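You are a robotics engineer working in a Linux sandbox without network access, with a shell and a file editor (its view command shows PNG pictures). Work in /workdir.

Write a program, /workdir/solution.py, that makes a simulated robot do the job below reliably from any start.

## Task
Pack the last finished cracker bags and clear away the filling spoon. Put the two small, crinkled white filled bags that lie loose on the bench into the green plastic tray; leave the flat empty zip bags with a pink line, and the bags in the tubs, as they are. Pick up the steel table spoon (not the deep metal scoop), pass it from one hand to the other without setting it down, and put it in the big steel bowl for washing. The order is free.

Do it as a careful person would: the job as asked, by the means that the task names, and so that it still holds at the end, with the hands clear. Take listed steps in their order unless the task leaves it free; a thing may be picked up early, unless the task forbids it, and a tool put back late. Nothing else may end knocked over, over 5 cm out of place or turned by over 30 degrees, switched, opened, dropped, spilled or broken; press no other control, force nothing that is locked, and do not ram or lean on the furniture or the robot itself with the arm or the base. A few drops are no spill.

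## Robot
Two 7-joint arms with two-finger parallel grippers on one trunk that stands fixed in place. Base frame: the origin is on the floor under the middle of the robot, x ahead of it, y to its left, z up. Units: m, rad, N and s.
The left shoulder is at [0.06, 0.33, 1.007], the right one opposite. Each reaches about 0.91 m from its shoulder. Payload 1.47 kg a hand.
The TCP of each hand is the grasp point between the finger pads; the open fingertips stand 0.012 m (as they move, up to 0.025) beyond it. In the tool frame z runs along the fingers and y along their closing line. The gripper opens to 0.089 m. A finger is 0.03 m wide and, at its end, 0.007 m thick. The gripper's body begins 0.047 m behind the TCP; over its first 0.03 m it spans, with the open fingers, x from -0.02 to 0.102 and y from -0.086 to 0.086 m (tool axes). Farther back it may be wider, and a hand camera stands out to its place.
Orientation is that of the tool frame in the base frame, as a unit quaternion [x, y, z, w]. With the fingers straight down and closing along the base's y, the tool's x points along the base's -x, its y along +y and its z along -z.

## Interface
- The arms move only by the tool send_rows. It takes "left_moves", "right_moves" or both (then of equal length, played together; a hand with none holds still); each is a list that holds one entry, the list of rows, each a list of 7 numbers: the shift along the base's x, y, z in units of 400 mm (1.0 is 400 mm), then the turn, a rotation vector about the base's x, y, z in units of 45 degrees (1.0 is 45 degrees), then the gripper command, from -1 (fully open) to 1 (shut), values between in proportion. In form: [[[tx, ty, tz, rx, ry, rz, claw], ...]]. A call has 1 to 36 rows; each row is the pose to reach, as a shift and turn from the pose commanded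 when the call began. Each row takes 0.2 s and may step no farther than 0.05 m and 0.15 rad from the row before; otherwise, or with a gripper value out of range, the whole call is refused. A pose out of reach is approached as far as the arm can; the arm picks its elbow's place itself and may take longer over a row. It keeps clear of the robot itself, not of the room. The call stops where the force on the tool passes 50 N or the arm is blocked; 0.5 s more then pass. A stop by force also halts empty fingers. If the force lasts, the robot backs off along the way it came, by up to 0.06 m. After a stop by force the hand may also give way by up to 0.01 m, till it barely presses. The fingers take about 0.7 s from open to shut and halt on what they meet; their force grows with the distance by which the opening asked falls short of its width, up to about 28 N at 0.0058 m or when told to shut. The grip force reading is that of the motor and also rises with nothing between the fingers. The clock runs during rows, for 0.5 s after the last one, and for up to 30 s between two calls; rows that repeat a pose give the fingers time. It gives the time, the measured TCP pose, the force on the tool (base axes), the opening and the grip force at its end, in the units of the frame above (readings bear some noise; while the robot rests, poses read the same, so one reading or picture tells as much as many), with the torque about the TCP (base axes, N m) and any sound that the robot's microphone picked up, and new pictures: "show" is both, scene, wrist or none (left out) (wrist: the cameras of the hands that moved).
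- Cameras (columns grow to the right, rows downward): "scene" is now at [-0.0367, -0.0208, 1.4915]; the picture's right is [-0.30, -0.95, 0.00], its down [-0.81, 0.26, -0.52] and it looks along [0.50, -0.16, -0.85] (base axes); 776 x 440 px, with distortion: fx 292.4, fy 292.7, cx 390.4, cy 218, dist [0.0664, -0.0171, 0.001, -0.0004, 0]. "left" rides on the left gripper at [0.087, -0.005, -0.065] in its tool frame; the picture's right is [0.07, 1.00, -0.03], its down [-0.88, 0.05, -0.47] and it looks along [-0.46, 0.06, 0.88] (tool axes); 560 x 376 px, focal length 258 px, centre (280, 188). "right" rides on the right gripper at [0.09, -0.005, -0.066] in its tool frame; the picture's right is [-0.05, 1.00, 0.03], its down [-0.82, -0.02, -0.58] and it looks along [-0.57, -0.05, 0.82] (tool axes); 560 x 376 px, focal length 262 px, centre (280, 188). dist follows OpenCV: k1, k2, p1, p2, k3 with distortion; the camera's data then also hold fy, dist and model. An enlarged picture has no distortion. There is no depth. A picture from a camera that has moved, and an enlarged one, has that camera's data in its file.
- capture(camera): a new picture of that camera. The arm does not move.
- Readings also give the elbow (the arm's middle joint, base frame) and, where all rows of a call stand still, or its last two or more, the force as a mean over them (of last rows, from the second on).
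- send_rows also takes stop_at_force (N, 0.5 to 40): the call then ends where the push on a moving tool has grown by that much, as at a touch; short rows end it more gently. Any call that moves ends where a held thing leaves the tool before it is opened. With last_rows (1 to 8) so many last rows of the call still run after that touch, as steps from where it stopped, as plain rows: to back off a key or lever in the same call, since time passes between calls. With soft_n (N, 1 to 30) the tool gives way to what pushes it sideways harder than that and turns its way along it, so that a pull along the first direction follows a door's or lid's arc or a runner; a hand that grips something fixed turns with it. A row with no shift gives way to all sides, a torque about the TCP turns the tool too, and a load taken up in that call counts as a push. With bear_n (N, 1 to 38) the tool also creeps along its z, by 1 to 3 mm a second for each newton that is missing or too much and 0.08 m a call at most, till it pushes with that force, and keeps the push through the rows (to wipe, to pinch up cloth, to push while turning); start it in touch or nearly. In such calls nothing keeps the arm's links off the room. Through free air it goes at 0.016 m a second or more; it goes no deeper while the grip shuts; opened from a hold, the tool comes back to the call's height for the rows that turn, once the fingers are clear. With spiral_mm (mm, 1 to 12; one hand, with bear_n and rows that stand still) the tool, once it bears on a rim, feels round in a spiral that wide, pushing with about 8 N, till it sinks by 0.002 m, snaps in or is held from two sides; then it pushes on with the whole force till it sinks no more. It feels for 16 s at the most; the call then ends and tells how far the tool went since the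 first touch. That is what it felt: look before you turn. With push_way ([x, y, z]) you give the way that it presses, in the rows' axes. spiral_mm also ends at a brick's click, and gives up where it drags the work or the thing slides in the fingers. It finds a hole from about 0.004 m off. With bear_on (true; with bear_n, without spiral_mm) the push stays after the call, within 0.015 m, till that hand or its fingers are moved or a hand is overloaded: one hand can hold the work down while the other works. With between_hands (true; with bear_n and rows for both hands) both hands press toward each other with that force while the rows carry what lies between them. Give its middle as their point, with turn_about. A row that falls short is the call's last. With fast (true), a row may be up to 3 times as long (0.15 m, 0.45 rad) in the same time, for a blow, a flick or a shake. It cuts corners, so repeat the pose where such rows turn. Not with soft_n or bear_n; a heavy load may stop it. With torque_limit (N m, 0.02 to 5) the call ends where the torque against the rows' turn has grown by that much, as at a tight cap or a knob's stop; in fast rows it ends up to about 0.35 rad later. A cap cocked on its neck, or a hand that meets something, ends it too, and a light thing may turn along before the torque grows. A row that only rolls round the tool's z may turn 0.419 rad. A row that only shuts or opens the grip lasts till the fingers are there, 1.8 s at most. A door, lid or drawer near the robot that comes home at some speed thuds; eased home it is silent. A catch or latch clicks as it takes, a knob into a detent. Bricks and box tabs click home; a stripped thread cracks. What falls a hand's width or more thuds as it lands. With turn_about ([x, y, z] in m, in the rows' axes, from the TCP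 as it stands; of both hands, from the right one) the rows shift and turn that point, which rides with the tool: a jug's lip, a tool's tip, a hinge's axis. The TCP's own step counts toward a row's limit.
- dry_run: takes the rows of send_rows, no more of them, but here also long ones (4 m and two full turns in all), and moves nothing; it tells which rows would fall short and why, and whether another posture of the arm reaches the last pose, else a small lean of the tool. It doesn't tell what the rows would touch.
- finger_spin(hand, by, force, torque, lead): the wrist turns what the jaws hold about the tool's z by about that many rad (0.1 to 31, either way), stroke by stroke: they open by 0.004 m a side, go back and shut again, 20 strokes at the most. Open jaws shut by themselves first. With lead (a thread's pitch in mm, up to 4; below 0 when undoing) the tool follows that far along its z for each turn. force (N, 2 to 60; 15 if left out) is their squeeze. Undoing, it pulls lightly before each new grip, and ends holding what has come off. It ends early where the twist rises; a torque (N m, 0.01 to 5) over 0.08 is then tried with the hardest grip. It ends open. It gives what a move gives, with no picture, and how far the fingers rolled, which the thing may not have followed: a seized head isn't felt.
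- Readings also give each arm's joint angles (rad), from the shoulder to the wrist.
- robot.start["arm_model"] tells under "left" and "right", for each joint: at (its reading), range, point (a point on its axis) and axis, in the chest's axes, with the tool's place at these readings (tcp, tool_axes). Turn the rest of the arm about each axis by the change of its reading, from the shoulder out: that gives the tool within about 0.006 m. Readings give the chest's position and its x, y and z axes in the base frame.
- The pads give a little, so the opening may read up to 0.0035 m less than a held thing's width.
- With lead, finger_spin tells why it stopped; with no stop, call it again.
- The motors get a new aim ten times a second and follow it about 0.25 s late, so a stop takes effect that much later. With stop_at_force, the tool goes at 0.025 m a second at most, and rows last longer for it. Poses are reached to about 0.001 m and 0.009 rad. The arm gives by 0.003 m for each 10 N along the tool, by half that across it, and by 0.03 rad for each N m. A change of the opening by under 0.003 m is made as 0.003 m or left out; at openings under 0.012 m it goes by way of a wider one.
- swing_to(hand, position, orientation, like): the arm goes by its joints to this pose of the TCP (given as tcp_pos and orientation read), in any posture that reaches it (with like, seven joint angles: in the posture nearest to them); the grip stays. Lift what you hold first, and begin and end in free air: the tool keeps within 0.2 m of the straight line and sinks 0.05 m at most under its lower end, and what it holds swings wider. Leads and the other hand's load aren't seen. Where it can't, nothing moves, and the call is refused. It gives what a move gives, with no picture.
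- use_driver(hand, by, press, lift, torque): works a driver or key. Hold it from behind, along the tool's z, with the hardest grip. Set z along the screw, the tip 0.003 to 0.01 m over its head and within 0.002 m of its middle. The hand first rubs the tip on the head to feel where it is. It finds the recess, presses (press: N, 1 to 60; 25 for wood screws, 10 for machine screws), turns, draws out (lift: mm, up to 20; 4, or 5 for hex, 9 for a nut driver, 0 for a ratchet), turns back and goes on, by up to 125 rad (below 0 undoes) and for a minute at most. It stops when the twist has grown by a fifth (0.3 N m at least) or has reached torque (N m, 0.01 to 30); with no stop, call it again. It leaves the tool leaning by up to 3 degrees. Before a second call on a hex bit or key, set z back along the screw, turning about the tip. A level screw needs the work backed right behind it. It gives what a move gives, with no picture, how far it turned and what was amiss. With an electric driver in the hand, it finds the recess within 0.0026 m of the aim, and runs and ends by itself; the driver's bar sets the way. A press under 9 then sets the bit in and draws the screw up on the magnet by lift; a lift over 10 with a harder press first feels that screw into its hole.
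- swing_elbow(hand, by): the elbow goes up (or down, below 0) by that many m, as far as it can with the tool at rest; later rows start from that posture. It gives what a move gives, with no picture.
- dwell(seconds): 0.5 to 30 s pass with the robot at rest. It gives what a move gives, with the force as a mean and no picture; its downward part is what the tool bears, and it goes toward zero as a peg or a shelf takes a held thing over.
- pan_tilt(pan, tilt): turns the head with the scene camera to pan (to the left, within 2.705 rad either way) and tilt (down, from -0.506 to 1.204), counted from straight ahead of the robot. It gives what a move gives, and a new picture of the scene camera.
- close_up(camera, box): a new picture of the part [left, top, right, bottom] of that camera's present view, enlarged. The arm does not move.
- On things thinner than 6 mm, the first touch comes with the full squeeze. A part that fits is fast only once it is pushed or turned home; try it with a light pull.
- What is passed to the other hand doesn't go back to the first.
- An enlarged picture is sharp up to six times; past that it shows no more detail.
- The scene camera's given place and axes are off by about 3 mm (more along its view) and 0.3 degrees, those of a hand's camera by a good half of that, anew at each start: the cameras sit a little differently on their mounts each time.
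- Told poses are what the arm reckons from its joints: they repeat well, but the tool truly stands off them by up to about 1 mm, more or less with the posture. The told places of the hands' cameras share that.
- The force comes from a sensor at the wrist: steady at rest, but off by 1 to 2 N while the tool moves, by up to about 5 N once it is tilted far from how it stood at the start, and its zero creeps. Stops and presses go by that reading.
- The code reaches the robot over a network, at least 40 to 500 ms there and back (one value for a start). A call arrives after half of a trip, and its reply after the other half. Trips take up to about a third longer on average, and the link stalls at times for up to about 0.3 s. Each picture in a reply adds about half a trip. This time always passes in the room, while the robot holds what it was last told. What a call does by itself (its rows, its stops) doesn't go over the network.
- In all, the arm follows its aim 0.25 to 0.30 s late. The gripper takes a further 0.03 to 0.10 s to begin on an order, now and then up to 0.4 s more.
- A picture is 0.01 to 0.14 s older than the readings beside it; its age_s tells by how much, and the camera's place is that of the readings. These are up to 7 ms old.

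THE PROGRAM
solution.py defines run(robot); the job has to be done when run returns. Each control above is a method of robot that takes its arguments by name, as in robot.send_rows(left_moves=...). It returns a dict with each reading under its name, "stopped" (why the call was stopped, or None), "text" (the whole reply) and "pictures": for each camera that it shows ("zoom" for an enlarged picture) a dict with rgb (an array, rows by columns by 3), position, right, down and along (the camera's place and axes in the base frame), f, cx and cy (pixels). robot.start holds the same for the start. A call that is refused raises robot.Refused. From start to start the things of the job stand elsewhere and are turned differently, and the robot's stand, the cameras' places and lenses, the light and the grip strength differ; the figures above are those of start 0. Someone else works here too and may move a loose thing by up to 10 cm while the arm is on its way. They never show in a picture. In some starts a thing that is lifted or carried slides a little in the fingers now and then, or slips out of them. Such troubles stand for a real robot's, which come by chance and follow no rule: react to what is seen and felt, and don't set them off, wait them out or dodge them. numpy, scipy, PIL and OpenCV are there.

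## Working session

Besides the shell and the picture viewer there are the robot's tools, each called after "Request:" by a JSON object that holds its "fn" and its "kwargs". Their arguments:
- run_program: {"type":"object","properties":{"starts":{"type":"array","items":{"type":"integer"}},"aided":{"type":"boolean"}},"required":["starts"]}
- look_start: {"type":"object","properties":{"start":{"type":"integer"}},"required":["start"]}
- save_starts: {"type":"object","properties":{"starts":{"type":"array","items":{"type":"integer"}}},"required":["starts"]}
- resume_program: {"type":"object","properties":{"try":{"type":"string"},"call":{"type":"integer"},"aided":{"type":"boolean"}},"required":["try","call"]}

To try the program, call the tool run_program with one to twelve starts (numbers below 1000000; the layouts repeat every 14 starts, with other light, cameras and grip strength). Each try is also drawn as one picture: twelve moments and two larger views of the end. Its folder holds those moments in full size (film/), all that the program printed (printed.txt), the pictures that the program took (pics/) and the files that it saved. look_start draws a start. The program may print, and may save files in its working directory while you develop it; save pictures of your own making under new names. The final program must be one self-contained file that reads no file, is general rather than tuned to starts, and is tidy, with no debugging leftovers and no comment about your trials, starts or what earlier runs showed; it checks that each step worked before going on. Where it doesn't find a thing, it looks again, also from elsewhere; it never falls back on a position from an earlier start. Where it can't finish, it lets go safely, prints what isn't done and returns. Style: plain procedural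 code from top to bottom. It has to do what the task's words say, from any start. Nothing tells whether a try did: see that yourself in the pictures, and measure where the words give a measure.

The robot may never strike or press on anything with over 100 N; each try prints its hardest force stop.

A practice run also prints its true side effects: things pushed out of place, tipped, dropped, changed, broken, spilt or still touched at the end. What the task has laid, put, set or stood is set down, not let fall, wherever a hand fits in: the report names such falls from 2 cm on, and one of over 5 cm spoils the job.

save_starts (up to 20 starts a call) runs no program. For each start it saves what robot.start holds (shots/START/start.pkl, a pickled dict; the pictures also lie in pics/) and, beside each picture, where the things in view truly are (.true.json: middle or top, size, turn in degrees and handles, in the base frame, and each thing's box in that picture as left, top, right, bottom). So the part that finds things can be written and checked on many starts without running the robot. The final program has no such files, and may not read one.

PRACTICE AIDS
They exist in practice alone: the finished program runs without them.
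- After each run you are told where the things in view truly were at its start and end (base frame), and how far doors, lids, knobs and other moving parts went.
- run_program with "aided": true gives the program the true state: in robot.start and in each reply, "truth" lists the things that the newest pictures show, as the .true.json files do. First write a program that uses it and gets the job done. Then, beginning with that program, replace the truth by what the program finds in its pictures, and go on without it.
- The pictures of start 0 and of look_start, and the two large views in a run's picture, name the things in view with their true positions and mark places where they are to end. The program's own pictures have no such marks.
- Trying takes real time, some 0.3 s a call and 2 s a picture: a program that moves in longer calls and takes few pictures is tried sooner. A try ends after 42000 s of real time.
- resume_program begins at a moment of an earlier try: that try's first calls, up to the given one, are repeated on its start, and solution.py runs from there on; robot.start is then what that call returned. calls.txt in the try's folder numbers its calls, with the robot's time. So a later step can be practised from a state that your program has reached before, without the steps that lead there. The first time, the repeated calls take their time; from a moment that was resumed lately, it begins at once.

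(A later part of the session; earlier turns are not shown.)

```bash
cd /workdir/dev; cat p4_job.py
```

```text
# ---------------------------------------------------------------- finding things

def note_tubs(job, found):
    """Take over newly found tubs; unless two were found, those seen earlier are kept clear of as well."""
    earlier = [tub for tub in job["tubs"] if all(apart(tub["place"], new["place"]) > 0.2 for new in found)]
    job["tubs"] = found if len(found) > 1 else found + earlier


def map_room(job, views, centre, half):
    """Fill in the bowl, the tray and the tubs from some views, as far as they show them."""
    job["bowl"] = find_bowl(job, views, centre, half) or job["bowl"]
    if job["bowl"]:
        job["bench"] = job["bowl"]["place"][2]
    job["tray"] = find_tray(job, views, centre, half) or job["tray"]
    note_tubs(job, find_tubs(job, views, centre, half))


def overview(job, target, distance=0.45):
    """A picture from above by whichever hand gets there, or else by the head."""
    first = nearest_hand(job, target)
    for hand in (first, OTHER[first]):
        try:
            park(job, OTHER[hand])
            return look_from_above(job, hand, target, distance)
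        except Failed:
            continue
    return look_with_head(job, target)


def survey(job):
    """Find the bowl, the tray and the tubs, and first leads to the loose things."""
    views = [make_view(job, brighten(job, camera, picture)) for camera, picture in job["now"]["pictures"].items()]
    pan = job["now"]["head pan, tilt"][0]
    for turn in (None, 0.0, 0.7, -0.7, 1.4, -1.4):
        if turn is not None:
            target = 0.65 * level(pan + turn) + job["bench"] * UP
            views += [look_with_head(job, target), overview(job, target, 0.5)]
        map_room(job, views, 0.45 * level(pan), 1.0)
        if job["bowl"] and job["tray"]:
            break
    else:
        raise Missing("the bowl or the tray is nowhere to be seen")
    middle = (job["bowl"]["place"] + job["tray"]["place"]) / 2
    for place in (middle, (middle + job["tray"]["place"]) / 2, (middle + job["bowl"]["place"]) / 2):
        views.append(overview(job, place + TUB_RIM * UP, 0.38))
        note_tubs(job, find_tubs(job, views, middle, 0.65))
        if len(job["tubs"]) > 1:
            break
    close = [overview(job, job[name]["place"]) for name in ("tray", "bowl")]
    map_room(job, views + close, middle, 0.65)
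    for name in ("bag", "spoon"):
        note_leads(job, name, [hit for view in views[:1] + close for hit in find_loose(job, name, view, middle, 0.55)])
    return True


def note_leads(job, name, hits):
    """Put the places of new hits, best first, at the head of the places to look for a thing."""
    for hit in sorted(hits, key=lambda hit: hit["score"]):
        job["leads"][name] = [hit["place"]] + [lead for lead in job["leads"][name] if apart(lead, hit["place"]) > 0.05]


def put_lead_last(job, name):
    job["leads"][name].append(job["leads"][name].pop(0))


def search(job, name):
    """A loose thing, looked for where it was last seen and then from places all round."""
    leads, hits = job["leads"][name][:3] or [job["bowl"]["place"]], []
    around = sorted(leads[0] + 0.25 * level(np.arange(6) * np.pi / 3), key=np.linalg.norm)
    viewpoints = [(place, 0.42) for place in leads + around] + [(place, 0.3) for place in leads]
    for place, distance in viewpoints:
        hits += find_loose(job, name, overview(job, at_height(place, job["bench"]), distance), place, 0.36, least=0.5)
        if any(hit["score"] > 0.72 for hit in hits):
            break
    if not hits:
        raise Missing(f"no loose {name} is to be seen")
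    note_leads(job, name, hits)
    return max(hits, key=lambda hit: hit["score"])


def relocate(job, hand, name, distance, view=None):
    """Find the bowl or the tray anew, in a given view or else from above; returns the view that showed it."""
    finder = {"bowl": find_bowl, "tray": find_tray}[name]
    for extra in (0.0, 0.08, 0.2):
        view = view or look_from_above(job, hand, job[name]["place"], distance + extra)
        found = finder(job, [view], job[name]["place"], 0.36)
        if found:
            job[name] = found
            return view
        view = None
    raise Failed(f"the {name} is no longer to be seen")


# ---------------------------------------------------------------- picking up

def grasp_poses(job, hand, place, yaws, opening):
    """Tool poses that put the shut fingertips just over the bench at a place, with their costs."""
    yaw, twist, lean = every(yaws, np.radians([0, -7, 7, -14, 14]), np.radians([0, 15, 30, 40, -15]))
    turns = hand_down(yaw + twist, lean)
    heights = job["bench"] + 0.002 + 0.013 * np.abs(np.sin(lean))
    positions = at_height(place, 0.0) + heights[:, None] * UP - fingertip(0.03) * turns[:, :, 2]
    cost = strain(job, hand, positions, turns, opening=opening) + 3 * np.abs(twist) + np.abs(lean)
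    return positions, turns, cost


def aim(job, hand, name, thing, grasps):
    """Hover over a thing, looking and correcting until it lies under the fingers; returns it and the grasp."""
    for looks in range(8):
        (position, turn), (positions, turns, cost) = pose_of(job, hand), grasps(job, hand, thing)
        turned = angle_between(turns, turn)
        cost += 0.2 * looks * (turned > 0.1)
        best = cost.argmin()
        over = looks > 0 and apart(position, positions[best]) < 0.035 and turned[best] < 0.3
        if over and np.isfinite(cost[best]) and np.linalg.norm(position - 0.06 * UP - positions[best]) < 0.006:
            return thing, positions[best], turns[best]
        rise = 0.06 * UP if over else 0.135 * UP + 0.02 * (job["arms"][hand]["shoulder"] - positions)
        travel(job, hand, positions + rise, turns, cost, f"to the {name}")
        expected = thing["place"]
        hits = find_loose(job, name, look(job, hand), expected, 0.22, least=0.67)
        if not hits:
            put_lead_last(job, name)
            raise Failed(f"the {name} is not where it seemed to be")
        thing = max(hits, key=lambda hit: hit["score"] - 4 * apart(hit["place"], expected))
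        note_leads(job, name, [thing])
    raise Failed(f"the {name} does not keep still")


def lowest_fingertip(job, hand):
    position, turn = pose_of(job, hand)
    return position[2] + fingertip(opening_of(job, hand)) * turn[2, 2] - 0.013 * abs(turn[2, 0])


def feel_bench(job, hand, position, turn):
    """Lower the open fingers astride a thing until they meet the bench, then raise them to the grasp's height."""
    above_bench, doubt = position[2] - job["bench"], job["bench doubt"]
    move_straight(job, hand, position + (0.025 + doubt) * UP, turn, step=0.012)
    if not touch(job, hand, -UP, 0.05 + 2 * doubt, 3.0):
        raise Failed("the fingers found no bench under them")
    felt = lowest_fingertip(job, hand)
    if felt > job["bench"] + doubt:
        job["bench doubt"] += 0.004
        raise Failed("a finger came down on something")
    if not job["clear spots"] or felt < job["bench"]:
        for thing in [job["bowl"], job["tray"]] + job["tubs"]:
            job["bench"] = thing["place"][2] = felt
    job["bench doubt"] = 0.004
    job["clear spots"].append(at_height(position, felt))
    move_straight(job, hand, at_height(position, felt + above_bench), turn, step=0.005)


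def thing_balls(name):
    """Rows of x, y, z, radius in a thing's own frame: x along it (toward the spoon's head), z up from where it lay."""
    if name == "bag":
        return np.column_stack(every([-0.032, 0, 0.032], [-0.014, 0.014], [0.012], [0.016]))
    along = np.linspace(-0.089, 0.083, 12)
    radius = np.clip(np.interp(along, SPOON[:, 0], SPOON[:, 1]), 0.005, 0.011)
    return np.column_stack([along, 0 * along, np.interp(along, SPOON[:, 0], SPOON[:, 2]) - radius / 3, radius])


def grip_on(job, hand, thing):
    """The tool's pose in the frame of a thing that lies on the bench between its fingers."""
    position, turn = pose_of(job, hand)
    frame = spin(np.arctan2(turn[1, 0], turn[0, 0]))
    return (position - at_height(thing["place"], job["bench"])) @ frame * [1, 0, 1], frame.T @ turn


def note_held(job, hand, name, grip):
    """Note a thing as a hand's load; grip is the tool's pose in the thing's frame."""
    balls = thing_balls(name)
    job["held"][hand], job["grip"][hand] = name, grip
    job["load"][hand] = np.column_stack([(balls[:, :3] - grip[0]) @ grip[1], balls[:, 3]])


def still_held(job, hand):
    """Whether a hand has its load: the spoon keeps the fingers apart, a soft bag shows in the camera."""
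    if job["held"][hand] == "spoon":
        return 0.001 < opening_of(job, hand) < 0.025
    return white_in_fingers(look(job, hand), *pose_of(job, hand)) > 0.35


def check_held(job, hand, moment):
    if not still_held(job, hand):
        raise Failed(f"the {job['held'][hand]} is not in the {hand} hand {moment}")


def let_go(job, hand, opening):
    set_grip(job, hand, opening)
    job["held"][hand], job["load"][hand] = None, NO_LOAD


def lift(job, hand, height):
    move_straight(job, hand, pose_of(job, hand)[0] + height * UP, step=0.012)


# ---------------------------------------------------------------- the bags

def bag_grasps(job, hand, bag):
    """Grasps under a bag's bulge: as upright and as low as can be, with the fingers' lowest corners at its middle."""
    positions, turns, cost = grasp_poses(job, hand, bag["place"], [bag["yaw"], bag["yaw"] + np.pi], BAG_OPENING)
    slopes = turns[:, 2, 0]
    shifts = at_height(np.clip(0.03 * slopes, -0.01, 0.01)[:, None] * turns[:, :, 0], -0.0015)
    return positions + shifts, turns, cost + 2 * np.abs(slopes)


def pick_bag(job, hand, bag):
    """Take a bag across its width, without squeezing what is in it."""
    set_grip(job, hand, BAG_OPENING)
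    bag, position, turn = aim(job, hand, "bag", bag, bag_grasps)
    feel_bench(job, hand, position, turn)
    if white_in_fingers(look(job, hand), *pose_of(job, hand)) < 0.7:
        raise Failed("the bag is not between the fingers")
    set_grip(job, hand, BAG_GRIP)
    note_held(job, hand, "bag", grip_on(job, hand, bag))
    lift(job, hand, 0.08)
    check_held(job, hand, "after lifting")
    job["bags lifted"] += 1


def count_packed(job):
    """How many bags lie in the tray, by the area that they cover; too few call for looks from either side."""
    hand = job["packing hand"]
    set_grip(job, hand, FULL_OPENING)
    covered = covered_in_tray(job, relocate(job, hand, "tray", 0.42))
    middle, one_bag = job["tray"]["place"], 1.05 * BAG_LENGTH * BAG_WIDTH / 0.003 ** 2
    nearer = at_height(0.2 * (job["arms"][hand]["shoulder"] - middle), 0.0)
    for target in middle + spin(np.radians([50, -50])) @ nearer:
        if round(len(covered) / one_bag) < min(2, job["bags lifted"]):
            covered = max(covered, covered_in_tray(job, overview(job, target, 0.38)), key=len)
    job["packed"] = covered - middle
    return min(round(len(covered) / one_bag), job["bags lifted"])


def place_bag(job, hand):
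    """Set the held bag down on a free part of the tray's floor, without the fingers jogging the tray."""
    relocate(job, hand, "tray", 0.3)
    tray = job["tray"]
    along, across, yaw, lean = every(np.linspace(-0.09, 0.09, 7), [-0.048, 0.048],
                                     np.radians(np.arange(0, 360, 15)), np.radians([0, 12, 24, 36, 48]))
    turns = hand_down(tray["yaw"] + yaw, lean)
    offsets = np.column_stack([along, across, TRAY_FLOOR + 0.004 + 0.015 * np.sin(lean)]) @ spin(tray["yaw"]).T
    positions = tray["place"] + offsets - fingertip(BAG_GRIP) * turns[:, :, 2]
    cost = strain(job, hand, positions, turns, opening=BAG_RELEASE) + 2 * lean + 3 * np.abs(along) + np.abs(np.sin(yaw))
    if len(job["packed"]):
        cost += 60 * np.maximum(0.06 - apart(offsets[:, None], job["packed"]).min(1), 0)
    index = travel(job, hand, positions + 0.09 * UP, turns, cost, "to the tray", step=0.025)
    move_straight(job, hand, positions[index] + 0.05 * UP, step=0.012)
    touch(job, hand, -UP, 0.05, 3.0)
    if pose_of(job, hand)[0][2] > positions[index, 2] + 0.03:
        raise Failed("the bag met something above the tray's floor")
    let_go(job, hand, BAG_RELEASE)
    lift(job, hand, 0.1)


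def pack_bag(job):
    """Return whether both bags lie in the tray; if they don't, move a loose one there."""
    if job["bags lifted"] and count_packed(job) >= 2:
        return True
    bag = search(job, "bag")
    hand = job["packing hand"] = nearest_hand(job, bag["place"], job["tray"]["place"])
    park(job, OTHER[hand])
    pick_bag(job, hand, bag)
    place_bag(job, hand)
    put_lead_last(job, "bag")
    return False


# ---------------------------------------------------------------- the spoon

def spoon_grasps(job, hand, spoon):
    return grasp_poses(job, hand, spoon["place"] + NECK * level(spoon["yaw"]), [spoon["yaw"]], SPOON_OPENING)


def look_at_neck_grip(job, hand, grip):
    """The grip on the spoon's neck as the hand's camera shows it; the expected one where the picture is unclear."""
    view = look({**job, "load": dict.fromkeys(HANDS, NO_LOAD)}, hand)
    score, seen = fit_spoon_in_fingers(view, *pose_of(job, hand))
    pinch = seen[0] + 0.012 * seen[1][:, 2]
    if score < 0.25 or score > 0.45 and abs(pinch[0] - NECK) > 0.02:
        raise Failed(f"the {hand} hand doesn't have the spoon by its neck")
    return seen if score > 0.45 else grip


def pick_spoon(job, hand, spoon):
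    """Take the spoon by its neck, which leaves the handle for the other hand."""
    set_grip(job, hand, SPOON_OPENING)
    spoon, position, turn = aim(job, hand, "spoon", spoon, spoon_grasps)
    feel_bench(job, hand, position, turn)
    if not spoon_still_there(job, look(job, hand), spoon):
        raise Failed("the spoon is no longer between the fingers")
    set_grip(job, hand, 0.0)
    note_held(job, hand, "spoon", look_at_neck_grip(job, hand, grip_on(job, hand, spoon)))
    lift(job, hand, 0.06)
    check_held(job, hand, "after lifting")


def handle_grips(leans):
    """Tool poses on the spoon's handle, in the spoon's frame; they lean away from the head."""
    turns = hand_down(np.pi, -np.asarray(leans))
    point = np.array([HANDLE, 0, np.interp(HANDLE, SPOON[:, 0], SPOON[:, 2])])
    return point - HANDLE_DEPTH * turns[..., 2], turns


def plan_handover(job, giver):
    """Poses for passing the spoon, low over the cleared area's middle: both hands' poses, the taker's lean, costs."""
    taker, grip = OTHER[giver], job["grip"][giver]
    shoulders = np.array([job["arms"][hand]["shoulder"] for hand in (giver, taker)])
    places = make_grid(pose_of(job, giver)[0], 0.6, 0.04).reshape(-1, 2)
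    reach = apart(places[:, None], shoulders)
    places = places[(reach.min(1) > 0.3) & (reach.max(1) < 0.8) & (places[:, 0] > 0.25)]
    detour = apart(places, np.mean(job["clear spots"], 0))
    nearest = np.argsort(detour)
    spot, height, yaw, pitch, lean = every([*nearest[:12], *nearest[12:44:2]], [0.07, 0.13, 0.2],
                                           np.radians(np.arange(-60, 61, 20)), np.radians([-15, 0, 15]),
                                           np.radians([32, 45]))
    sag = max(0.0, np.arcsin(grip[1][2, 0]))
    spot, pitch, lean = spot.astype(int), pitch + sag, lean + sag
    origins = np.column_stack([places[spot], job["bench"] + height])
    ways = shoulders[0] - shoulders[1]
    frames = spin(np.arctan2(ways[1], ways[0]) + yaw, pitch)
    offsets, turns = handle_grips(lean)
    giving = origins + frames @ grip[0], frames @ grip[1]
    taking = origins + (frames @ offsets[..., None])[..., 0], frames @ turns
    cost = 5 * detour[spot] + 6 * height + 0.5 * np.abs(pitch) + 1.5 * lean
    cost += strain(job, giver, *giving)
    fit = np.flatnonzero(np.isfinite(cost))
    joints, _ = posture(job["arms"][giver], giving[0][fit], giving[1][fit])
    other = arm_balls(job["arms"][giver], joints, hand_balls(0.008))
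    for back in (0.0, STAND_OFF):
        positions = taking[0][fit] - back * taking[1][fit, :, 2]
        cost[fit] += strain(job, taker, positions, taking[1][fit], opening=HANDLE_OPENING, other=other)
    return giving, taking, lean, cost


def hand_over(job, giver):
    """Pass the spoon to the other hand, which takes it by the handle."""
    taker = OTHER[giver]
    set_grip(job, taker, HANDLE_OPENING)
    for _ in range(3):
        planned = job["grip"][giver]
        giving, taking, leans, cost = plan_handover(job, giver)
        index = travel(job, giver, *giving, cost, "to the meeting place", step=0.02)
        check_held(job, giver, "at the meeting place")
        note_held(job, giver, "spoon", look_at_neck_grip(job, giver, planned))
        if angle_between(planned[1], job["grip"][giver][1]) < 0.25:
            break
    position, turn = taking[0][index], taking[1][index]
    travel(job, taker, (position - STAND_OFF * turn[:, 2])[None], turn[None], [0.0], "to the spoon")
    check_held(job, giver, "at the meeting place")
    if slide(job, taker, position, step=0.005, stop_at_force=8.0):
        raise Failed(f"the {taker} hand met something on its way to the handle")
    set_grip(job, taker, 0.0)
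    if opening_of(job, taker) < 0.001:
        raise Failed(f"the {taker} hand missed the handle")
    note_held(job, taker, "spoon", handle_grips(leans[index]))
    let_go(job, giver, SPOON_OPENING)
    position, turn = pose_of(job, giver)
    move_straight(job, giver, position - STAND_OFF * turn[:, 2], step=0.012)
    check_held(job, taker, "after the other hand let go")


def lower_spoon(job, hand, goal):
    """Lower the spoon until it rests; one that has swung down in the fingers is then tipped back about its head."""
    if not touch(job, hand, -UP, pose_of(job, hand)[0][2] - goal[2] + 0.05, 2.5):
        raise Failed("the spoon found nothing to rest on")
    position, turn = pose_of(job, hand)
    early, to_tip = position[2] - goal[2], turn @ job["load"][hand][-1, :3]
    if early > 0.015:
        length = np.linalg.norm(to_tip)
        pitches = np.linspace(np.arcsin(min(1, (early + 0.015 - to_tip[2]) / length)), np.arcsin(-to_tip[2] / length))
        arc = goal + to_tip - length * spin(np.arctan2(to_tip[1], to_tip[0]), pitches)[:, :, 0]
        if not slide(job, hand, arc[0], step=0.005, stop_at_force=4.0):
            play(job, hand, arc, np.tile(turn, (len(arc), 1, 1)), 0.005, stop_at_force=4.0)
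    if pose_of(job, hand)[0][2] > goal[2] + 0.035:
        raise Failed("the spoon met something too high up to be let go")


def bowl_poses(grip):
    """Tool poses that rest the spoon's head in a bowl at the origin, with the costs of their tilt and height."""
    balls = thing_balls("spoon")
    yaw, pitch, roll, shift = every(np.radians(np.arange(0, 360, 20)), np.radians([15, 22, 29, 36, 44, 52, 60]),
                                    np.radians([0, -20, 20]), [-0.035, -0.025, -0.015, -0.005, 0.005])
    frames = spin(yaw, pitch, roll)
    origins = shift[:, None] * level(yaw)
    centres = origins[:, None] + balls[:, :3] @ frames.transpose(0, 2, 1)
    floor = np.interp(np.linalg.norm(centres[..., :2], axis=2) + 0.7 * balls[:, 3], *BOWL_WALL.T)
    origins[:, 2] = (floor + 0.7 * balls[:, 3] - centres[..., 2]).max(1)
    return origins + frames @ grip[0], frames @ grip[1], 50 * origins[:, 2] + np.abs(roll)


def lay_in_bowl(job, hand):
    """Lower the spoon into the bowl until it rests there, and let go."""
    offsets, turns, pose_cost = bowl_poses(job["grip"][hand])
    for _ in range(5):
        place = job["bowl"]["place"]
        cost = pose_cost + sum(strain(job, hand, place + offsets + rise * UP, turns, opening=SPOON_RELEASE,
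                                      into_bowl=True) for rise in (0.0, 0.06, 0.12))
        if job["bowl"]["held by"]:
            to_holder = pose_of(job, OTHER[hand])[0] - place
            cost += 100 * np.abs(offsets[:, :2] @ to_holder[:2])
        hovers = place + at_height(offsets, BOWL_RIM + 0.175)
        index = travel(job, hand, hovers, turns, cost + strain(job, hand, hovers, turns), "to the bowl", step=0.025)
        before = look(job, hand)
        check_held(job, hand, "over the bowl")
        in_view = job["bowl"]["held by"] or relocate(job, hand, "bowl", 0.38, before) is before
        if in_view and apart(job["bowl"]["place"], place) < 0.015:
            break
    else:
        raise Failed("the bowl does not keep still")
    hover, goal = pose_of(job, hand)[0], job["bowl"]["place"] + offsets[index]
    try:
        move_straight(job, hand, goal + 0.105 * UP, step=0.012)
        lower_spoon(job, hand, goal)
        let_go(job, hand, SPOON_RELEASE)
    finally:
        slide(job, hand, hover, turns[index], step=0.012)
    if new_edges_in_bowl(job, before, look(job, hand)) < 0.0002:
        raise Failed("the spoon is not to be seen in the bowl")


def rim_grips(azimuths, sides):
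    """Tool poses on the rim of a bowl at the origin, the fingers along its wall and the camera to one side."""
    radius, height = RIM_GRIP
    return at_height(radius * level(azimuths), height), spin(azimuths, RIM_LEAN) @ hand_down(sides * np.pi / 2)


def pick_bowl(job, hand):
    """Grip the bowl's rim on the side of the hand's shoulder."""
    set_grip(job, hand, RIM_OPENING)
    relocate(job, hand, "bowl", 0.38)
    toward = job["arms"][hand]["shoulder"] - job["bowl"]["place"]
    swings, sides = every(np.radians(np.arange(-45, 46, 15)), [-1, 1])
    offsets, turns = rim_grips(np.arctan2(toward[1], toward[0]) + swings, sides)
    positions = job["bowl"]["place"] + offsets
    cost = strain({**job, "bowl": None}, hand, positions, turns) + 0.3 * np.abs(swings)
    index = travel(job, hand, positions - 0.08 * turns[:, :, 2], turns, cost, "to the bowl's rim")
    if touch(job, hand, turns[index, :, 2], 0.08, 4.0):
        raise Failed("a finger came down on the bowl's rim")
    set_grip(job, hand, 0.0)
    job["bowl"].update({"held by": hand, "home": (job["bowl"]["place"], *pose_of(job, hand)), "trip": None})


def plan_bowl_trip(job, hand):
    """A route that brings the lifted bowl into the other hand's reach, and where the bowl then is."""
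    place, (position, turn) = job["bowl"]["place"], pose_of(job, hand)
    radii, azimuths = every([0.045, 0.1], np.radians(np.arange(0, 360, 30)))
    wall = place + at_height(radii[:, None] * level(azimuths), radii) - position
    loaded = {**job, "load": {**job["load"], hand: np.insert(wall @ turn, 3, 0.04, axis=1)}}
    reach, bearing, yaw = every([0.66, 0.70], np.radians(np.arange(-70, 71, 4)), np.radians(np.arange(-120, 121, 15)))
    places = at_height(job["arms"][OTHER[hand]]["shoulder"] + reach[:, None] * level(bearing), place[2])
    positions, turns = places + spin(yaw) @ (position - place), spin(yaw) @ turn
    in_the_way = reach - apart(positions, job["arms"][OTHER[hand]]["shoulder"])
    cramped = np.maximum(0.38 - apart(places, job["arms"][hand]["shoulder"]), 0)
    cost = strain(loaded, hand, positions, turns) + apart(places, place) + 0.1 * np.abs(yaw)
    cost += 2 * in_the_way + 10 * cramped
    for index in cheapest(cost, 12):
        route, _ = plan_route(loaded, hand, positions[index], turns[index], heights=[0.0])
        if route:
            return route, places[index]
    raise Failed("there is no clear way to bring the bowl to the spoon")


def bring_bowl(job, hand):
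    """Hold the bowl out to the hand with the spoon, which can't reach it."""
    park(job, OTHER[hand])
    pick_bowl(job, hand)
    bowl = job["bowl"]
    home, position, turn = bowl["home"]
    away = min([home - tub["place"] for tub in job["tubs"]] or [position - home], key=np.linalg.norm)
    shift = at_height(0.12 * away / np.linalg.norm(away[:2]), 0.1)
    lift(job, hand, 0.03)
    move_straight(job, hand, position + shift, turn, step=0.012)
    if opening_of(job, hand) < 0.0005:
        raise Failed("the bowl did not come up with the fingers")
    bowl["place"] = home + shift
    bowl["trip"], bowl["place"] = plan_bowl_trip(job, hand)
    follow(job, hand, bowl["trip"], step=0.014)


def return_bowl(job):
    """Take a held bowl back the way it came, once the other arm is clear of it, and set it down where it stood."""
    bowl, hand = job["bowl"], job["bowl"]["held by"]
    home, position, turn = bowl["home"]
    park(job, OTHER[hand])
    if bowl["trip"]:
        reached = np.linalg.norm(bowl["trip"][0] - pose_of(job, hand)[0], axis=1).argmin()
        follow(job, hand, [poses[reached::-1] for poses in bowl["trip"]], step=0.014)
        bowl["trip"] = None
    move_straight(job, hand, position + 0.03 * UP, turn, step=0.012)
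    touch(job, hand, -UP, 0.05, 6.0)
    set_grip(job, hand, RIM_OPENING)
    job["bowl"] = {"place": home, "held by": None}
    move_straight(job, hand, position - 0.08 * turn[:, 2], step=0.012)


def fetch_spoon(job):
    """Pick the spoon up and pass it on, if possible to the hand nearer the bowl."""
    spoon = search(job, "spoon")
    giver = OTHER[nearest_hand(job, job["bowl"]["place"])]
    if apart(spoon["place"], job["arms"][giver]["shoulder"]) > EASY_REACH:
        giver = OTHER[giver]
    park(job, OTHER[giver])
    pick_spoon(job, giver, spoon)
    hand_over(job, giver)


def clear_spoon(job):
    """Get the spoon from the bench into the bowl, by way of both hands."""
    if "spoon" not in job["held"].values():
        fetch_spoon(job)
    hand = next(hand for hand in HANDS if job["held"][hand])
    park(job, OTHER[hand])
    if apart(job["bowl"]["place"], job["arms"][hand]["shoulder"]) > FULL_REACH:
        bring_bowl(job, OTHER[hand])
    lay_in_bowl(job, hand)
    return True


# ---------------------------------------------------------------- the whole job

def put_back(job, hand):
    """Set a hand's load down where something was picked up; the long spoon rather amid those places."""
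    spots, (offset, turn) = np.array(job["clear spots"][::-1]), job["grip"][hand]
    if job["held"][hand] == "spoon":
        spots = np.vstack([spots.mean(0), spots])
    spot, yaw, pitch = every(range(len(spots)), np.radians(np.arange(0, 360, 20)), np.radians([0, 12, 24, 36, 48]))
    frames = spin(yaw, pitch)
    positions, turns = spots[spot.astype(int)] + frames @ offset + 0.08 * np.sin(pitch)[:, None] * UP, frames @ turn
    cost = strain(job, hand, positions, turns) + 3 * pitch + 0.2 * spot
    index = travel(job, hand, positions + 0.09 * UP, turns, cost, "to set its load down", step=0.02)
    if job["held"][hand] == "spoon":
        lower_spoon(job, hand, positions[index])
    else:
        touch(job, hand, -UP, 0.09, 3.0)


def back_off(job, hand):
    """Open a hand that is shut on nothing, and draw it back from what it is close to."""
    if not job["held"][hand] and opening_of(job, hand) < 0.025:
        set_grip(job, hand, SPOON_OPENING)
    position, turn = pose_of(job, hand)
    if position[2] < job["bench"] + 0.09 or clearance(job, hand, joints_of(job, hand)[None])[0] < 0.01:
        slide(job, hand, position - STAND_OFF * turn[:, 2], step=0.012)


def unload(job, hand):
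    """Free a hand of its load, unless there is no place within its reach to set it down."""
    if still_held(job, hand):
        if apart(job["clear spots"], job["arms"][hand]["shoulder"]).min() > FULL_REACH:
            return
        put_back(job, hand)
    job["leads"][job["held"][hand]].insert(0, pose_of(job, hand)[0])
    let_go(job, hand, min(opening_of(job, hand) + 0.03, FULL_OPENING))
    lift(job, hand, 0.05)


def recover(job):
    """Back both hands off what they are close to, and put back what they hold."""
    holder = job["bowl"] and job["bowl"]["held by"]
    for hand in sorted(HANDS, key=lambda hand: bool(job["held"][hand])):
        if hand != holder:
            back_off(job, hand)
    if holder:
        return_bowl(job)
    for hand in HANDS:
        if job["held"][hand]:
            unload(job, hand)


def rest(job):
    if job["bowl"]["held by"]:
        return_bowl(job)
    for hand in HANDS:
        park(job, hand)
    return not any(job["held"].values())


def keep_trying(job, step, attempts):
    """Repeat a step until it reports success, tidying up after each failure."""
    troubles, job["repeats"] = [], 0
    for _ in range(attempts):
        try:
            if job["troubled"]:
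                recover(job)
                job["troubled"] = False
            if step(job):
                return True
        except Failed as trouble:
            print(f"Trouble: {trouble}.")
            job["troubled"], job["repeats"] = True, troubles.count(str(trouble))
            troubles.append(str(trouble))
            if isinstance(trouble, Missing):
                break
    return False


def new_job(robot):
    start = robot.start
    job = {"robot": robot, "now": dict(start), "arms": {hand: read_arm(start, hand) for hand in HANDS},
           "head": start["pictures"]["scene"]["position"], "cameras": {}, "peaks": {}, "grip": {},
           "claw": dict.fromkeys(HANDS, -1.0), "held": dict.fromkeys(HANDS), "load": dict.fromkeys(HANDS, NO_LOAD),
           "bench": BENCH_GUESS, "bench doubt": 0.008, "clear spots": [], "bowl": None, "tray": None, "tubs": [],
           "leads": {"bag": [], "spoon": []}, "packed": [], "bags lifted": 0, "troubled": False, "repeats": 0}
    for hand in HANDS:
        (position, turn), picture = pose_of(job, hand), start["pictures"][hand]
        job["cameras"][hand] = (picture["position"] - position) @ turn, picture["along"] @ turn
    return job


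def run(robot):
    job = new_job(robot)
    if not keep_trying(job, survey, 2):
        print("Not done: neither the bags nor the spoon, since the bowl or the tray was not found.")
        return
    if not keep_trying(job, pack_bag, 12):
        print("Not done: the two bags were not both seen to be in the tray.")
    if not keep_trying(job, clear_spoon, 8):
        print("Not done: the spoon was not seen to be in the bowl.")
    if not keep_trying(job, rest, 3):
        print("Not done: the hands are not both empty and at rest.")
```

```bash
cd /workdir/dev; cat mcrep.py; python mcrep.py /tmp/mc2?.txt | tail -60
```

```text
import sys,re,collections
txt=''.join(open(f).read() for f in sys.argv[1:]); B=re.split(r'(?m)^start ',txt)[1:]; n=0
for b in sorted(B,key=lambda b:(int(b.split()[2]),int(b.split()[0]))):
    ev=collections.Counter(re.sub(r' \[.*','',l.strip()).replace('Trouble: the ','').replace(' hand has no clear way','') for l in b.splitlines() if re.search('TWIST|Trouble|Not done|Error|!!',l))
    if ev: n+=1; print(b.splitlines()[0],dict(ev))
print(len(B),'trials',n,'with events')
114 layout 2 spoon 2 {'!! unreachable right': 7}
88 layout 4 spun 2 {'left to the bowl.': 2}
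104 layout 6 spoon 2 {'TWIST left to the spoon': 1, 'TWIST left to the bowl': 1, 'left to its resting place.': 3, 'Not done: the hands are not both empty and at rest.': 1}
231 layout 7 plain 2 {'TWIST right to a viewpoint': 2}
279 layout 13 bag 2 {'right to the bag.': 12, 'Not done: the two bags were not both seen to be in the tray.': 1}
289 trials 5 with events
```

```bash
cd /workdir/dev; cat mc.py; export OMP_NUM_THREADS=1 OPENBLAS_NUM_THREADS=1; SRC=/tmp/v2.py timeout 500 python mc.py -v 104 | cut -c1-220 | tail -70
```

```text
import sys,os,glob
src=open('mock.py').read().replace("exec(open('clean.py').read())","exec(open(os.environ.get('SRC','clean.py')).read())")
head,tail=src.split("for s in map(int,sys.argv[1:]):\n")
exec(head)
ALL=sorted(int(os.path.basename(d)) for d in glob.glob('../shots/*'))
TUBS={0: [0.664, 0.13], 1: [0.861, -0.014], 2: [0.705, 0.135], 3: [0.611, 0.0], 4: [0.67, 0.169], 5: [0.635, 0.182], 6: [0.692, 0.061], 7: [0.82, 0.064], 8: [0.815, 0.042], 9: [0.628, 0.126], 10: [0.605, 0.76], 11: [0.718, 0.587], 12: [0.613, 0.188], 13: [0.948, 0.058]}
def find_loose(job,name,*a,**k):
    return [dict(t,place=t['place']+at_height(rng.normal(0,0.0007,2),0.0),yaw=t['yaw']+rng.normal(0,0.015)) for t in (W['bags'][:1] if name=='bag' else [W['spoon']])]
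def shake(t,half,turn):
    for _ in range(200):
        p=t['place']+rng.uniform(0.03,0.1)*level(rng.uniform(0,7)); y=t['yaw']+rng.uniform(-turn,turn)
        pts=p+np.array([-half,0,half])[:,None]*level(y); loc=(pts-W['tray'])@spin(W['trayyaw'])
        if apart(pts,W['bowl']).min()>0.15 and apart(pts,W['tubs'][0]['place']).min()>0.15 and loc[:,0].max()<-0.3 and loc[:,0].min()>-0.68 and loc[:,1].min()>-0.11:
            t.update(place=p,yaw=y); return
for k in map(int,sys.argv[1:]):
    rng=np.random.default_rng(k); s=int(rng.choice([a for a in ALL if a%14==k%14]))
    st=start(s); T=truth(s%14)
    for a in ALL:
        if a%14==k%14: T=T+[t for t in truth(a) if t['name'] not in [u['name'] for u in T]]
    tray=[t for t in T if t['name']=='green tray'][0]; b=tray['top'][2]-0.004
    bowl=([t['top'] for t in T if t['name']=='mixing bowl']+[{10:[0.441,0.982,0],13:[0.795,0.297,0]}.get(s%14)])[0]
    yaw=np.radians((tray['yaw']+90)%180-90); tr=np.array(tray['top'][:2]+[b]); F=spin(yaw); N=lambda sd: at_height(rng.normal(0,sd,2),0.0)
    W.update(bench=b,bowl=np.array(bowl[:2]+[b])+N(0.003),tray=tr+N(0.003),trayyaw=yaw,white=np.zeros((0,3)),
      tubs=[{'place':tr+F@[-0.255,0.31,0]+N(0.008),'radius':0.135,'rim':0.245},{'place':tr+F@[0.11,0.315,0]+N(0.01),'radius':0.147,'rim':0.265}],
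      bags=[{'place':np.array(t['centre'][:2]+[b])+N(0.002),'yaw':np.radians(t['yaw']+90),'score':1} for t in T if t['name']=='fresh cracker bag'][::rng.choice([-1,1])],
      spoon=[{'place':np.array(t['centre'][:2]+[b])+N(0.002),'yaw':np.radians(t['yaw']),'score':1} for t in T if t['name']=='spoon'][0])
    if s%14 in TUBS: W['tubs'][0]['place']=np.array(TUBS[s%14]+[b])+N(0.006)
    u=rng.random(); kind='plain'
    if u<0.45: shake(W['spoon'],0.09,0.45); kind='spoon'
    elif u<0.6: shake(W['spoon'],0.09,3.1); kind='spun'
    elif u<0.7: shake(W['bags'][0],0.04,0.45); kind='bag'
    m=Mock(st); t0=time.time(); print('start',k,'layout',k%14,kind,len(W['bags']),flush=True)
    try: run(m)
    except Exception: traceback.print_exc()
    print('  rows',m.rows,'min gap',round(m.mingap,3),m.where,f'{time.time()-t0:.1f}s',flush=True)
start 104 layout 6 spoon 2
      left to its resting place [0.355, 0.536, 1.127] z [0.0, -0.0, -1.0] q [-0.3, -0.4, -0.2, 2.0, -0.1, 1.6, 0.0] rank 0 gap [0.119]
        swing [-0.7, -0.1, 0.9, 0.0, -0.2, -0.0, 0.1] stray [0.004, -0.001, -0.011] 0.022
      right to a viewpoint [0.621, -0.083, 1.231] z [0.4, 0.3, -0.9] q [0.3, 0.2, 0.0, 1.3, 0.2, 1.2, -0.4] rank 0 gap [0.21]
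      right to a viewpoint [0.75, -0.308, 1.108] z [0.7, 0.2, -0.7] q [0.1, 0.2, -0.1, 1.7, 0.5, 0.6, -0.7] rank 0 gap [0.21]
      right to its resting place [0.355, -0.536, 1.127] z [-0.0, -0.0, -1.0] q [-0.1, -0.4, -0.4, 2.0, -0.1, 1.6, 0.1] rank 0 gap [0.12]
      left to a viewpoint [0.421, 0.154, 1.06] z [0.5, -0.2, -0.9] q [0.2, -0.7, 0.2, 2.5, 0.2, 0.7, -0.0] rank 0 gap [0.05]
      left to its resting place [0.355, 0.536, 1.127] z [0.0, -0.0, -1.0] q [-0.3, -0.4, -0.2, 2.0, -0.1, 1.6, 0.0] rank 0 gap [0.119]
        swing [-0.9, 0.2, 0.8, -0.0, 0.3, 0.1, -0.3] stray [-0.003, -0.003, 0.014] 0.04
      right to a viewpoint [0.413, -0.254, 1.026] z [-0.1, 0.5, -0.9] q [-0.1, -0.3, -0.0, 2.3, 0.5, 1.4, -2.0] rank 0 gap [0.138]
      right to the bag [0.409, -0.204, 0.877] z [0.0, 0.0, -1.0] q [-0.0, -0.2, 0.4, 2.5, 0.1, 0.8, -1.6] rank 0 gap [0.131]
      right to the bag [0.416, -0.201, 0.796] z [0.0, 0.0, -1.0] q [-0.1, 0.0, 0.4, 2.6, -0.0, 0.5, -1.5] rank 0 gap [0.097]
  grasp lean 0 gap 0.037 q6 0.35
      right to a viewpoint [0.857, -0.277, 0.907] z [0.5, 0.2, -0.9] q [0.0, 0.9, 0.1, 1.0, 0.2, 0.7, -0.4] rank 0 gap [0.127]
      right to the tray [0.809, -0.31, 0.836] z [0.2, -0.0, -1.0] q [0.1, 1.0, -0.1, 0.9, 0.1, 1.0, 0.1] rank 0 gap [0.053]
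  bag right tray local [-0.091, -0.048] yaw 0 lean 12
      right to a viewpoint [0.856, -0.255, 1.026] z [0.5, -0.0, -0.9] q [0.2, 0.9, -0.2, 0.7, 0.1, 1.0, 0.1] rank 0 gap [0.132]
      right to a viewpoint [0.446, -0.244, 1.027] z [-0.4, 0.3, -0.9] q [-0.3, 0.0, 0.3, 1.8, 0.3, 1.7, -2.5] rank 0 gap [0.182]
        swing [0.6, -0.0, -0.6, 0.0, 0.1, -0.0, -0.1] stray [-0.001, -0.0, -0.003] 0.007
      right to the bag [0.519, -0.255, 0.878] z [0.0, -0.0, -1.0] q [0.2, 0.1, 0.0, 2.2, 0.0, 0.8, 0.1] rank 0 gap [0.15]
      right to the bag [0.53, -0.255, 0.798] z [-0.0, -0.0, -1.0] q [0.2, 0.3, -0.0, 2.2, 0.0, 0.6, 0.2] rank 0 gap [0.097]
  grasp lean 0 gap 0.037 q6 0.48
      right to a viewpoint [0.858, -0.259, 0.906] z [0.5, -0.0, -0.9] q [0.1, 0.9, -0.0, 1.0, -0.0, 0.7, 0.1] rank 0 gap [0.133]
      right to the tray [0.816, -0.214, 0.836] z [0.2, -0.0, -1.0] q [0.2, 1.2, -0.0, 0.7, -0.0, 1.1, 0.2] rank 0 gap [0.053]
  bag right tray local [-0.091, 0.048] yaw 0 lean 12
      right to a viewpoint [0.856, -0.255, 1.026] z [0.5, -0.0, -0.9] q [0.1, 0.9, -0.0, 0.7, -0.0, 1.0, 0.1] rank 0 gap [0.132]
      right to a viewpoint [0.301, -0.234, 1.026] z [-0.4, 0.3, -0.9] q [-0.3, -0.5, 0.3, 2.3, 0.4, 1.7, -2.5] rank 0 gap [0.101]
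        swing [0.9, 0.2, -0.9, 0.1, -0.8, -0.3, 0.6] stray [-0.004, -0.005, 0.025] 0.028
        swing [0.8, 0.2, -0.8, 0.0, -0.5, -0.0, 0.5] stray [-0.002, 0.004, 0.014] 0.033
      right to the spoon [0.266, -0.196, 0.881] z [0.0, -0.3, -1.0] q [0.7, -0.6, 0.0, 2.8, -0.2, 1.1, 2.4] rank 0 gap [0.043]
      right to the spoon [0.271, -0.193, 0.801] z [0.0, -0.3, -1.0] q [0.7, -0.3, 0.0, 2.9, -0.3, 0.8, 2.5] rank 0 gap [0.052]
  grasp lean 15 gap 0.031 q6 0.5
  handover right n 1959 cost 2.11 at [0.392, -0.235, 0.811] h 0.1 lean 47 giver z [0.09, -0.24, -0.97] taker z [0.25, -0.69, -0.68] 2.0s
      right to the meeting place [0.392, -0.235, 0.811] z [0.1, -0.2, -1.0] q [0.5, -0.1, -0.2, 2.7, -0.5, 0.6, 2.0] rank 0 gap [0.1]
        swing [0.2, -0.0, -0.2, 0.0, -0.1, 0.0, 0.2] stray [0.0, 0.0, -0.001] 0.002
        swing [0.1, -0.0, -0.1, 0.0, -0.0, 0.0, 0.1] stray [0.0, 0.0, -0.0] 0.0
        swing [-0.2, 0.0, 0.2, -0.0, 0.1, -0.0, -0.1] stray [0.0, 0.0, -0.001] 0.001
  TWIST left to the spoon [0.8, -0.5, -1.0, -0.3, 1.8, 0.8, -1.4]
      left to the spoon [0.356, -0.133, 0.836] z [0.3, -0.7, -0.7] q [0.7, 0.3, 0.3, 2.2, 2.5, 0.1, 0.4] rank 0 gap [0.033]
        swing [-1.1, 0.2, 0.7, 0.0, 0.4, -0.1, -0.4] stray [-0.011, 0.007, 0.021] 0.045
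      right to its resting place [0.355, -0.536, 1.127] z [-0.0, -0.0, -1.0] q [-0.6, -0.4, 0.0, 2.0, 0.0, 1.6, 0.4] rank 0 gap [0.119]
        swing [0.0, 0.0, 0.0, 0.0, -0.0, -0.0, 0.0] stray [-0.0, 0.0, -0.0] 0.0
        swing [-0.0, -0.0, -0.0, -0.0, 0.0, 0.0, -0.0] stray [-0.0, 0.0, -0.0] 0.0
        swing [-0.0, -0.1, -0.1, -0.0, 0.1, 0.1, -0.1] stray [-0.001, -0.0, -0.0] 0.003
        swing [-0.0, -0.1, -0.1, -0.0, 0.1, 0.0, -0.1] stray [-0.0, -0.0, -0.0] 0.002
  TWIST left to the bowl [-1.0, 1.1, 1.7, -0.5, 2.2, -2.6, -2.3]
      left to the bowl [0.44, 0.216, 1.008] z [-0.1, -0.3, -1.0] q [-0.9, 0.9, 1.7, 1.7, 2.5, -1.4, -0.9] rank 2 gap [0.017]
  bowl left tool z [-0.05, -0.3, -0.95] spoon centre h 0.061 ends [0.018, 0.101, 0.097] [-0.009, -0.052, 0.022] gap [0.014]
   FAIL to its resting place 34 [0.355, 0.536, 1.127] [ True] [[-0.61, -0.38, -0.0, 1.96, 0.0, 1.56, -0.09]] [0.119] now [-0.87, 0.87, 1.7, 1.7, 2.52, -1.38, -0.88] [0.101]
Trouble: the left hand has no clear way to its resting place.
   FAIL to its resting place 34 [0.355, 0.536, 1.127] [ True] [[-0.61, -0.38, -0.0, 1.96, 0.0, 1.56, -0.09]] [0.119] now [-0.87, 0.87, 1.7, 1.7, 2.52, -1.38, -0.88] [0.101]
Trouble: the left hand has no clear way to its resting place.
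   FAIL to its resting place 34 [0.355, 0.536, 1.127] [ True] [[-0.61, -0.38, 0.0, 1.96, 0.0, 1.56, 0.44]] [0.119] now [-0.87, 0.87, 1.7, 1.7, 2.52, -1.38, -0.88] [0.101]
Trouble: the left hand has no clear way to its resting place.
Not done: the hands are not both empty and at rest.
  rows 619 min gap -0.022 ['clear_spoon', 'fetch_spoon', 'hand_over', 'let_go', 'set_grip', 'set_grip'] 22.3s
```

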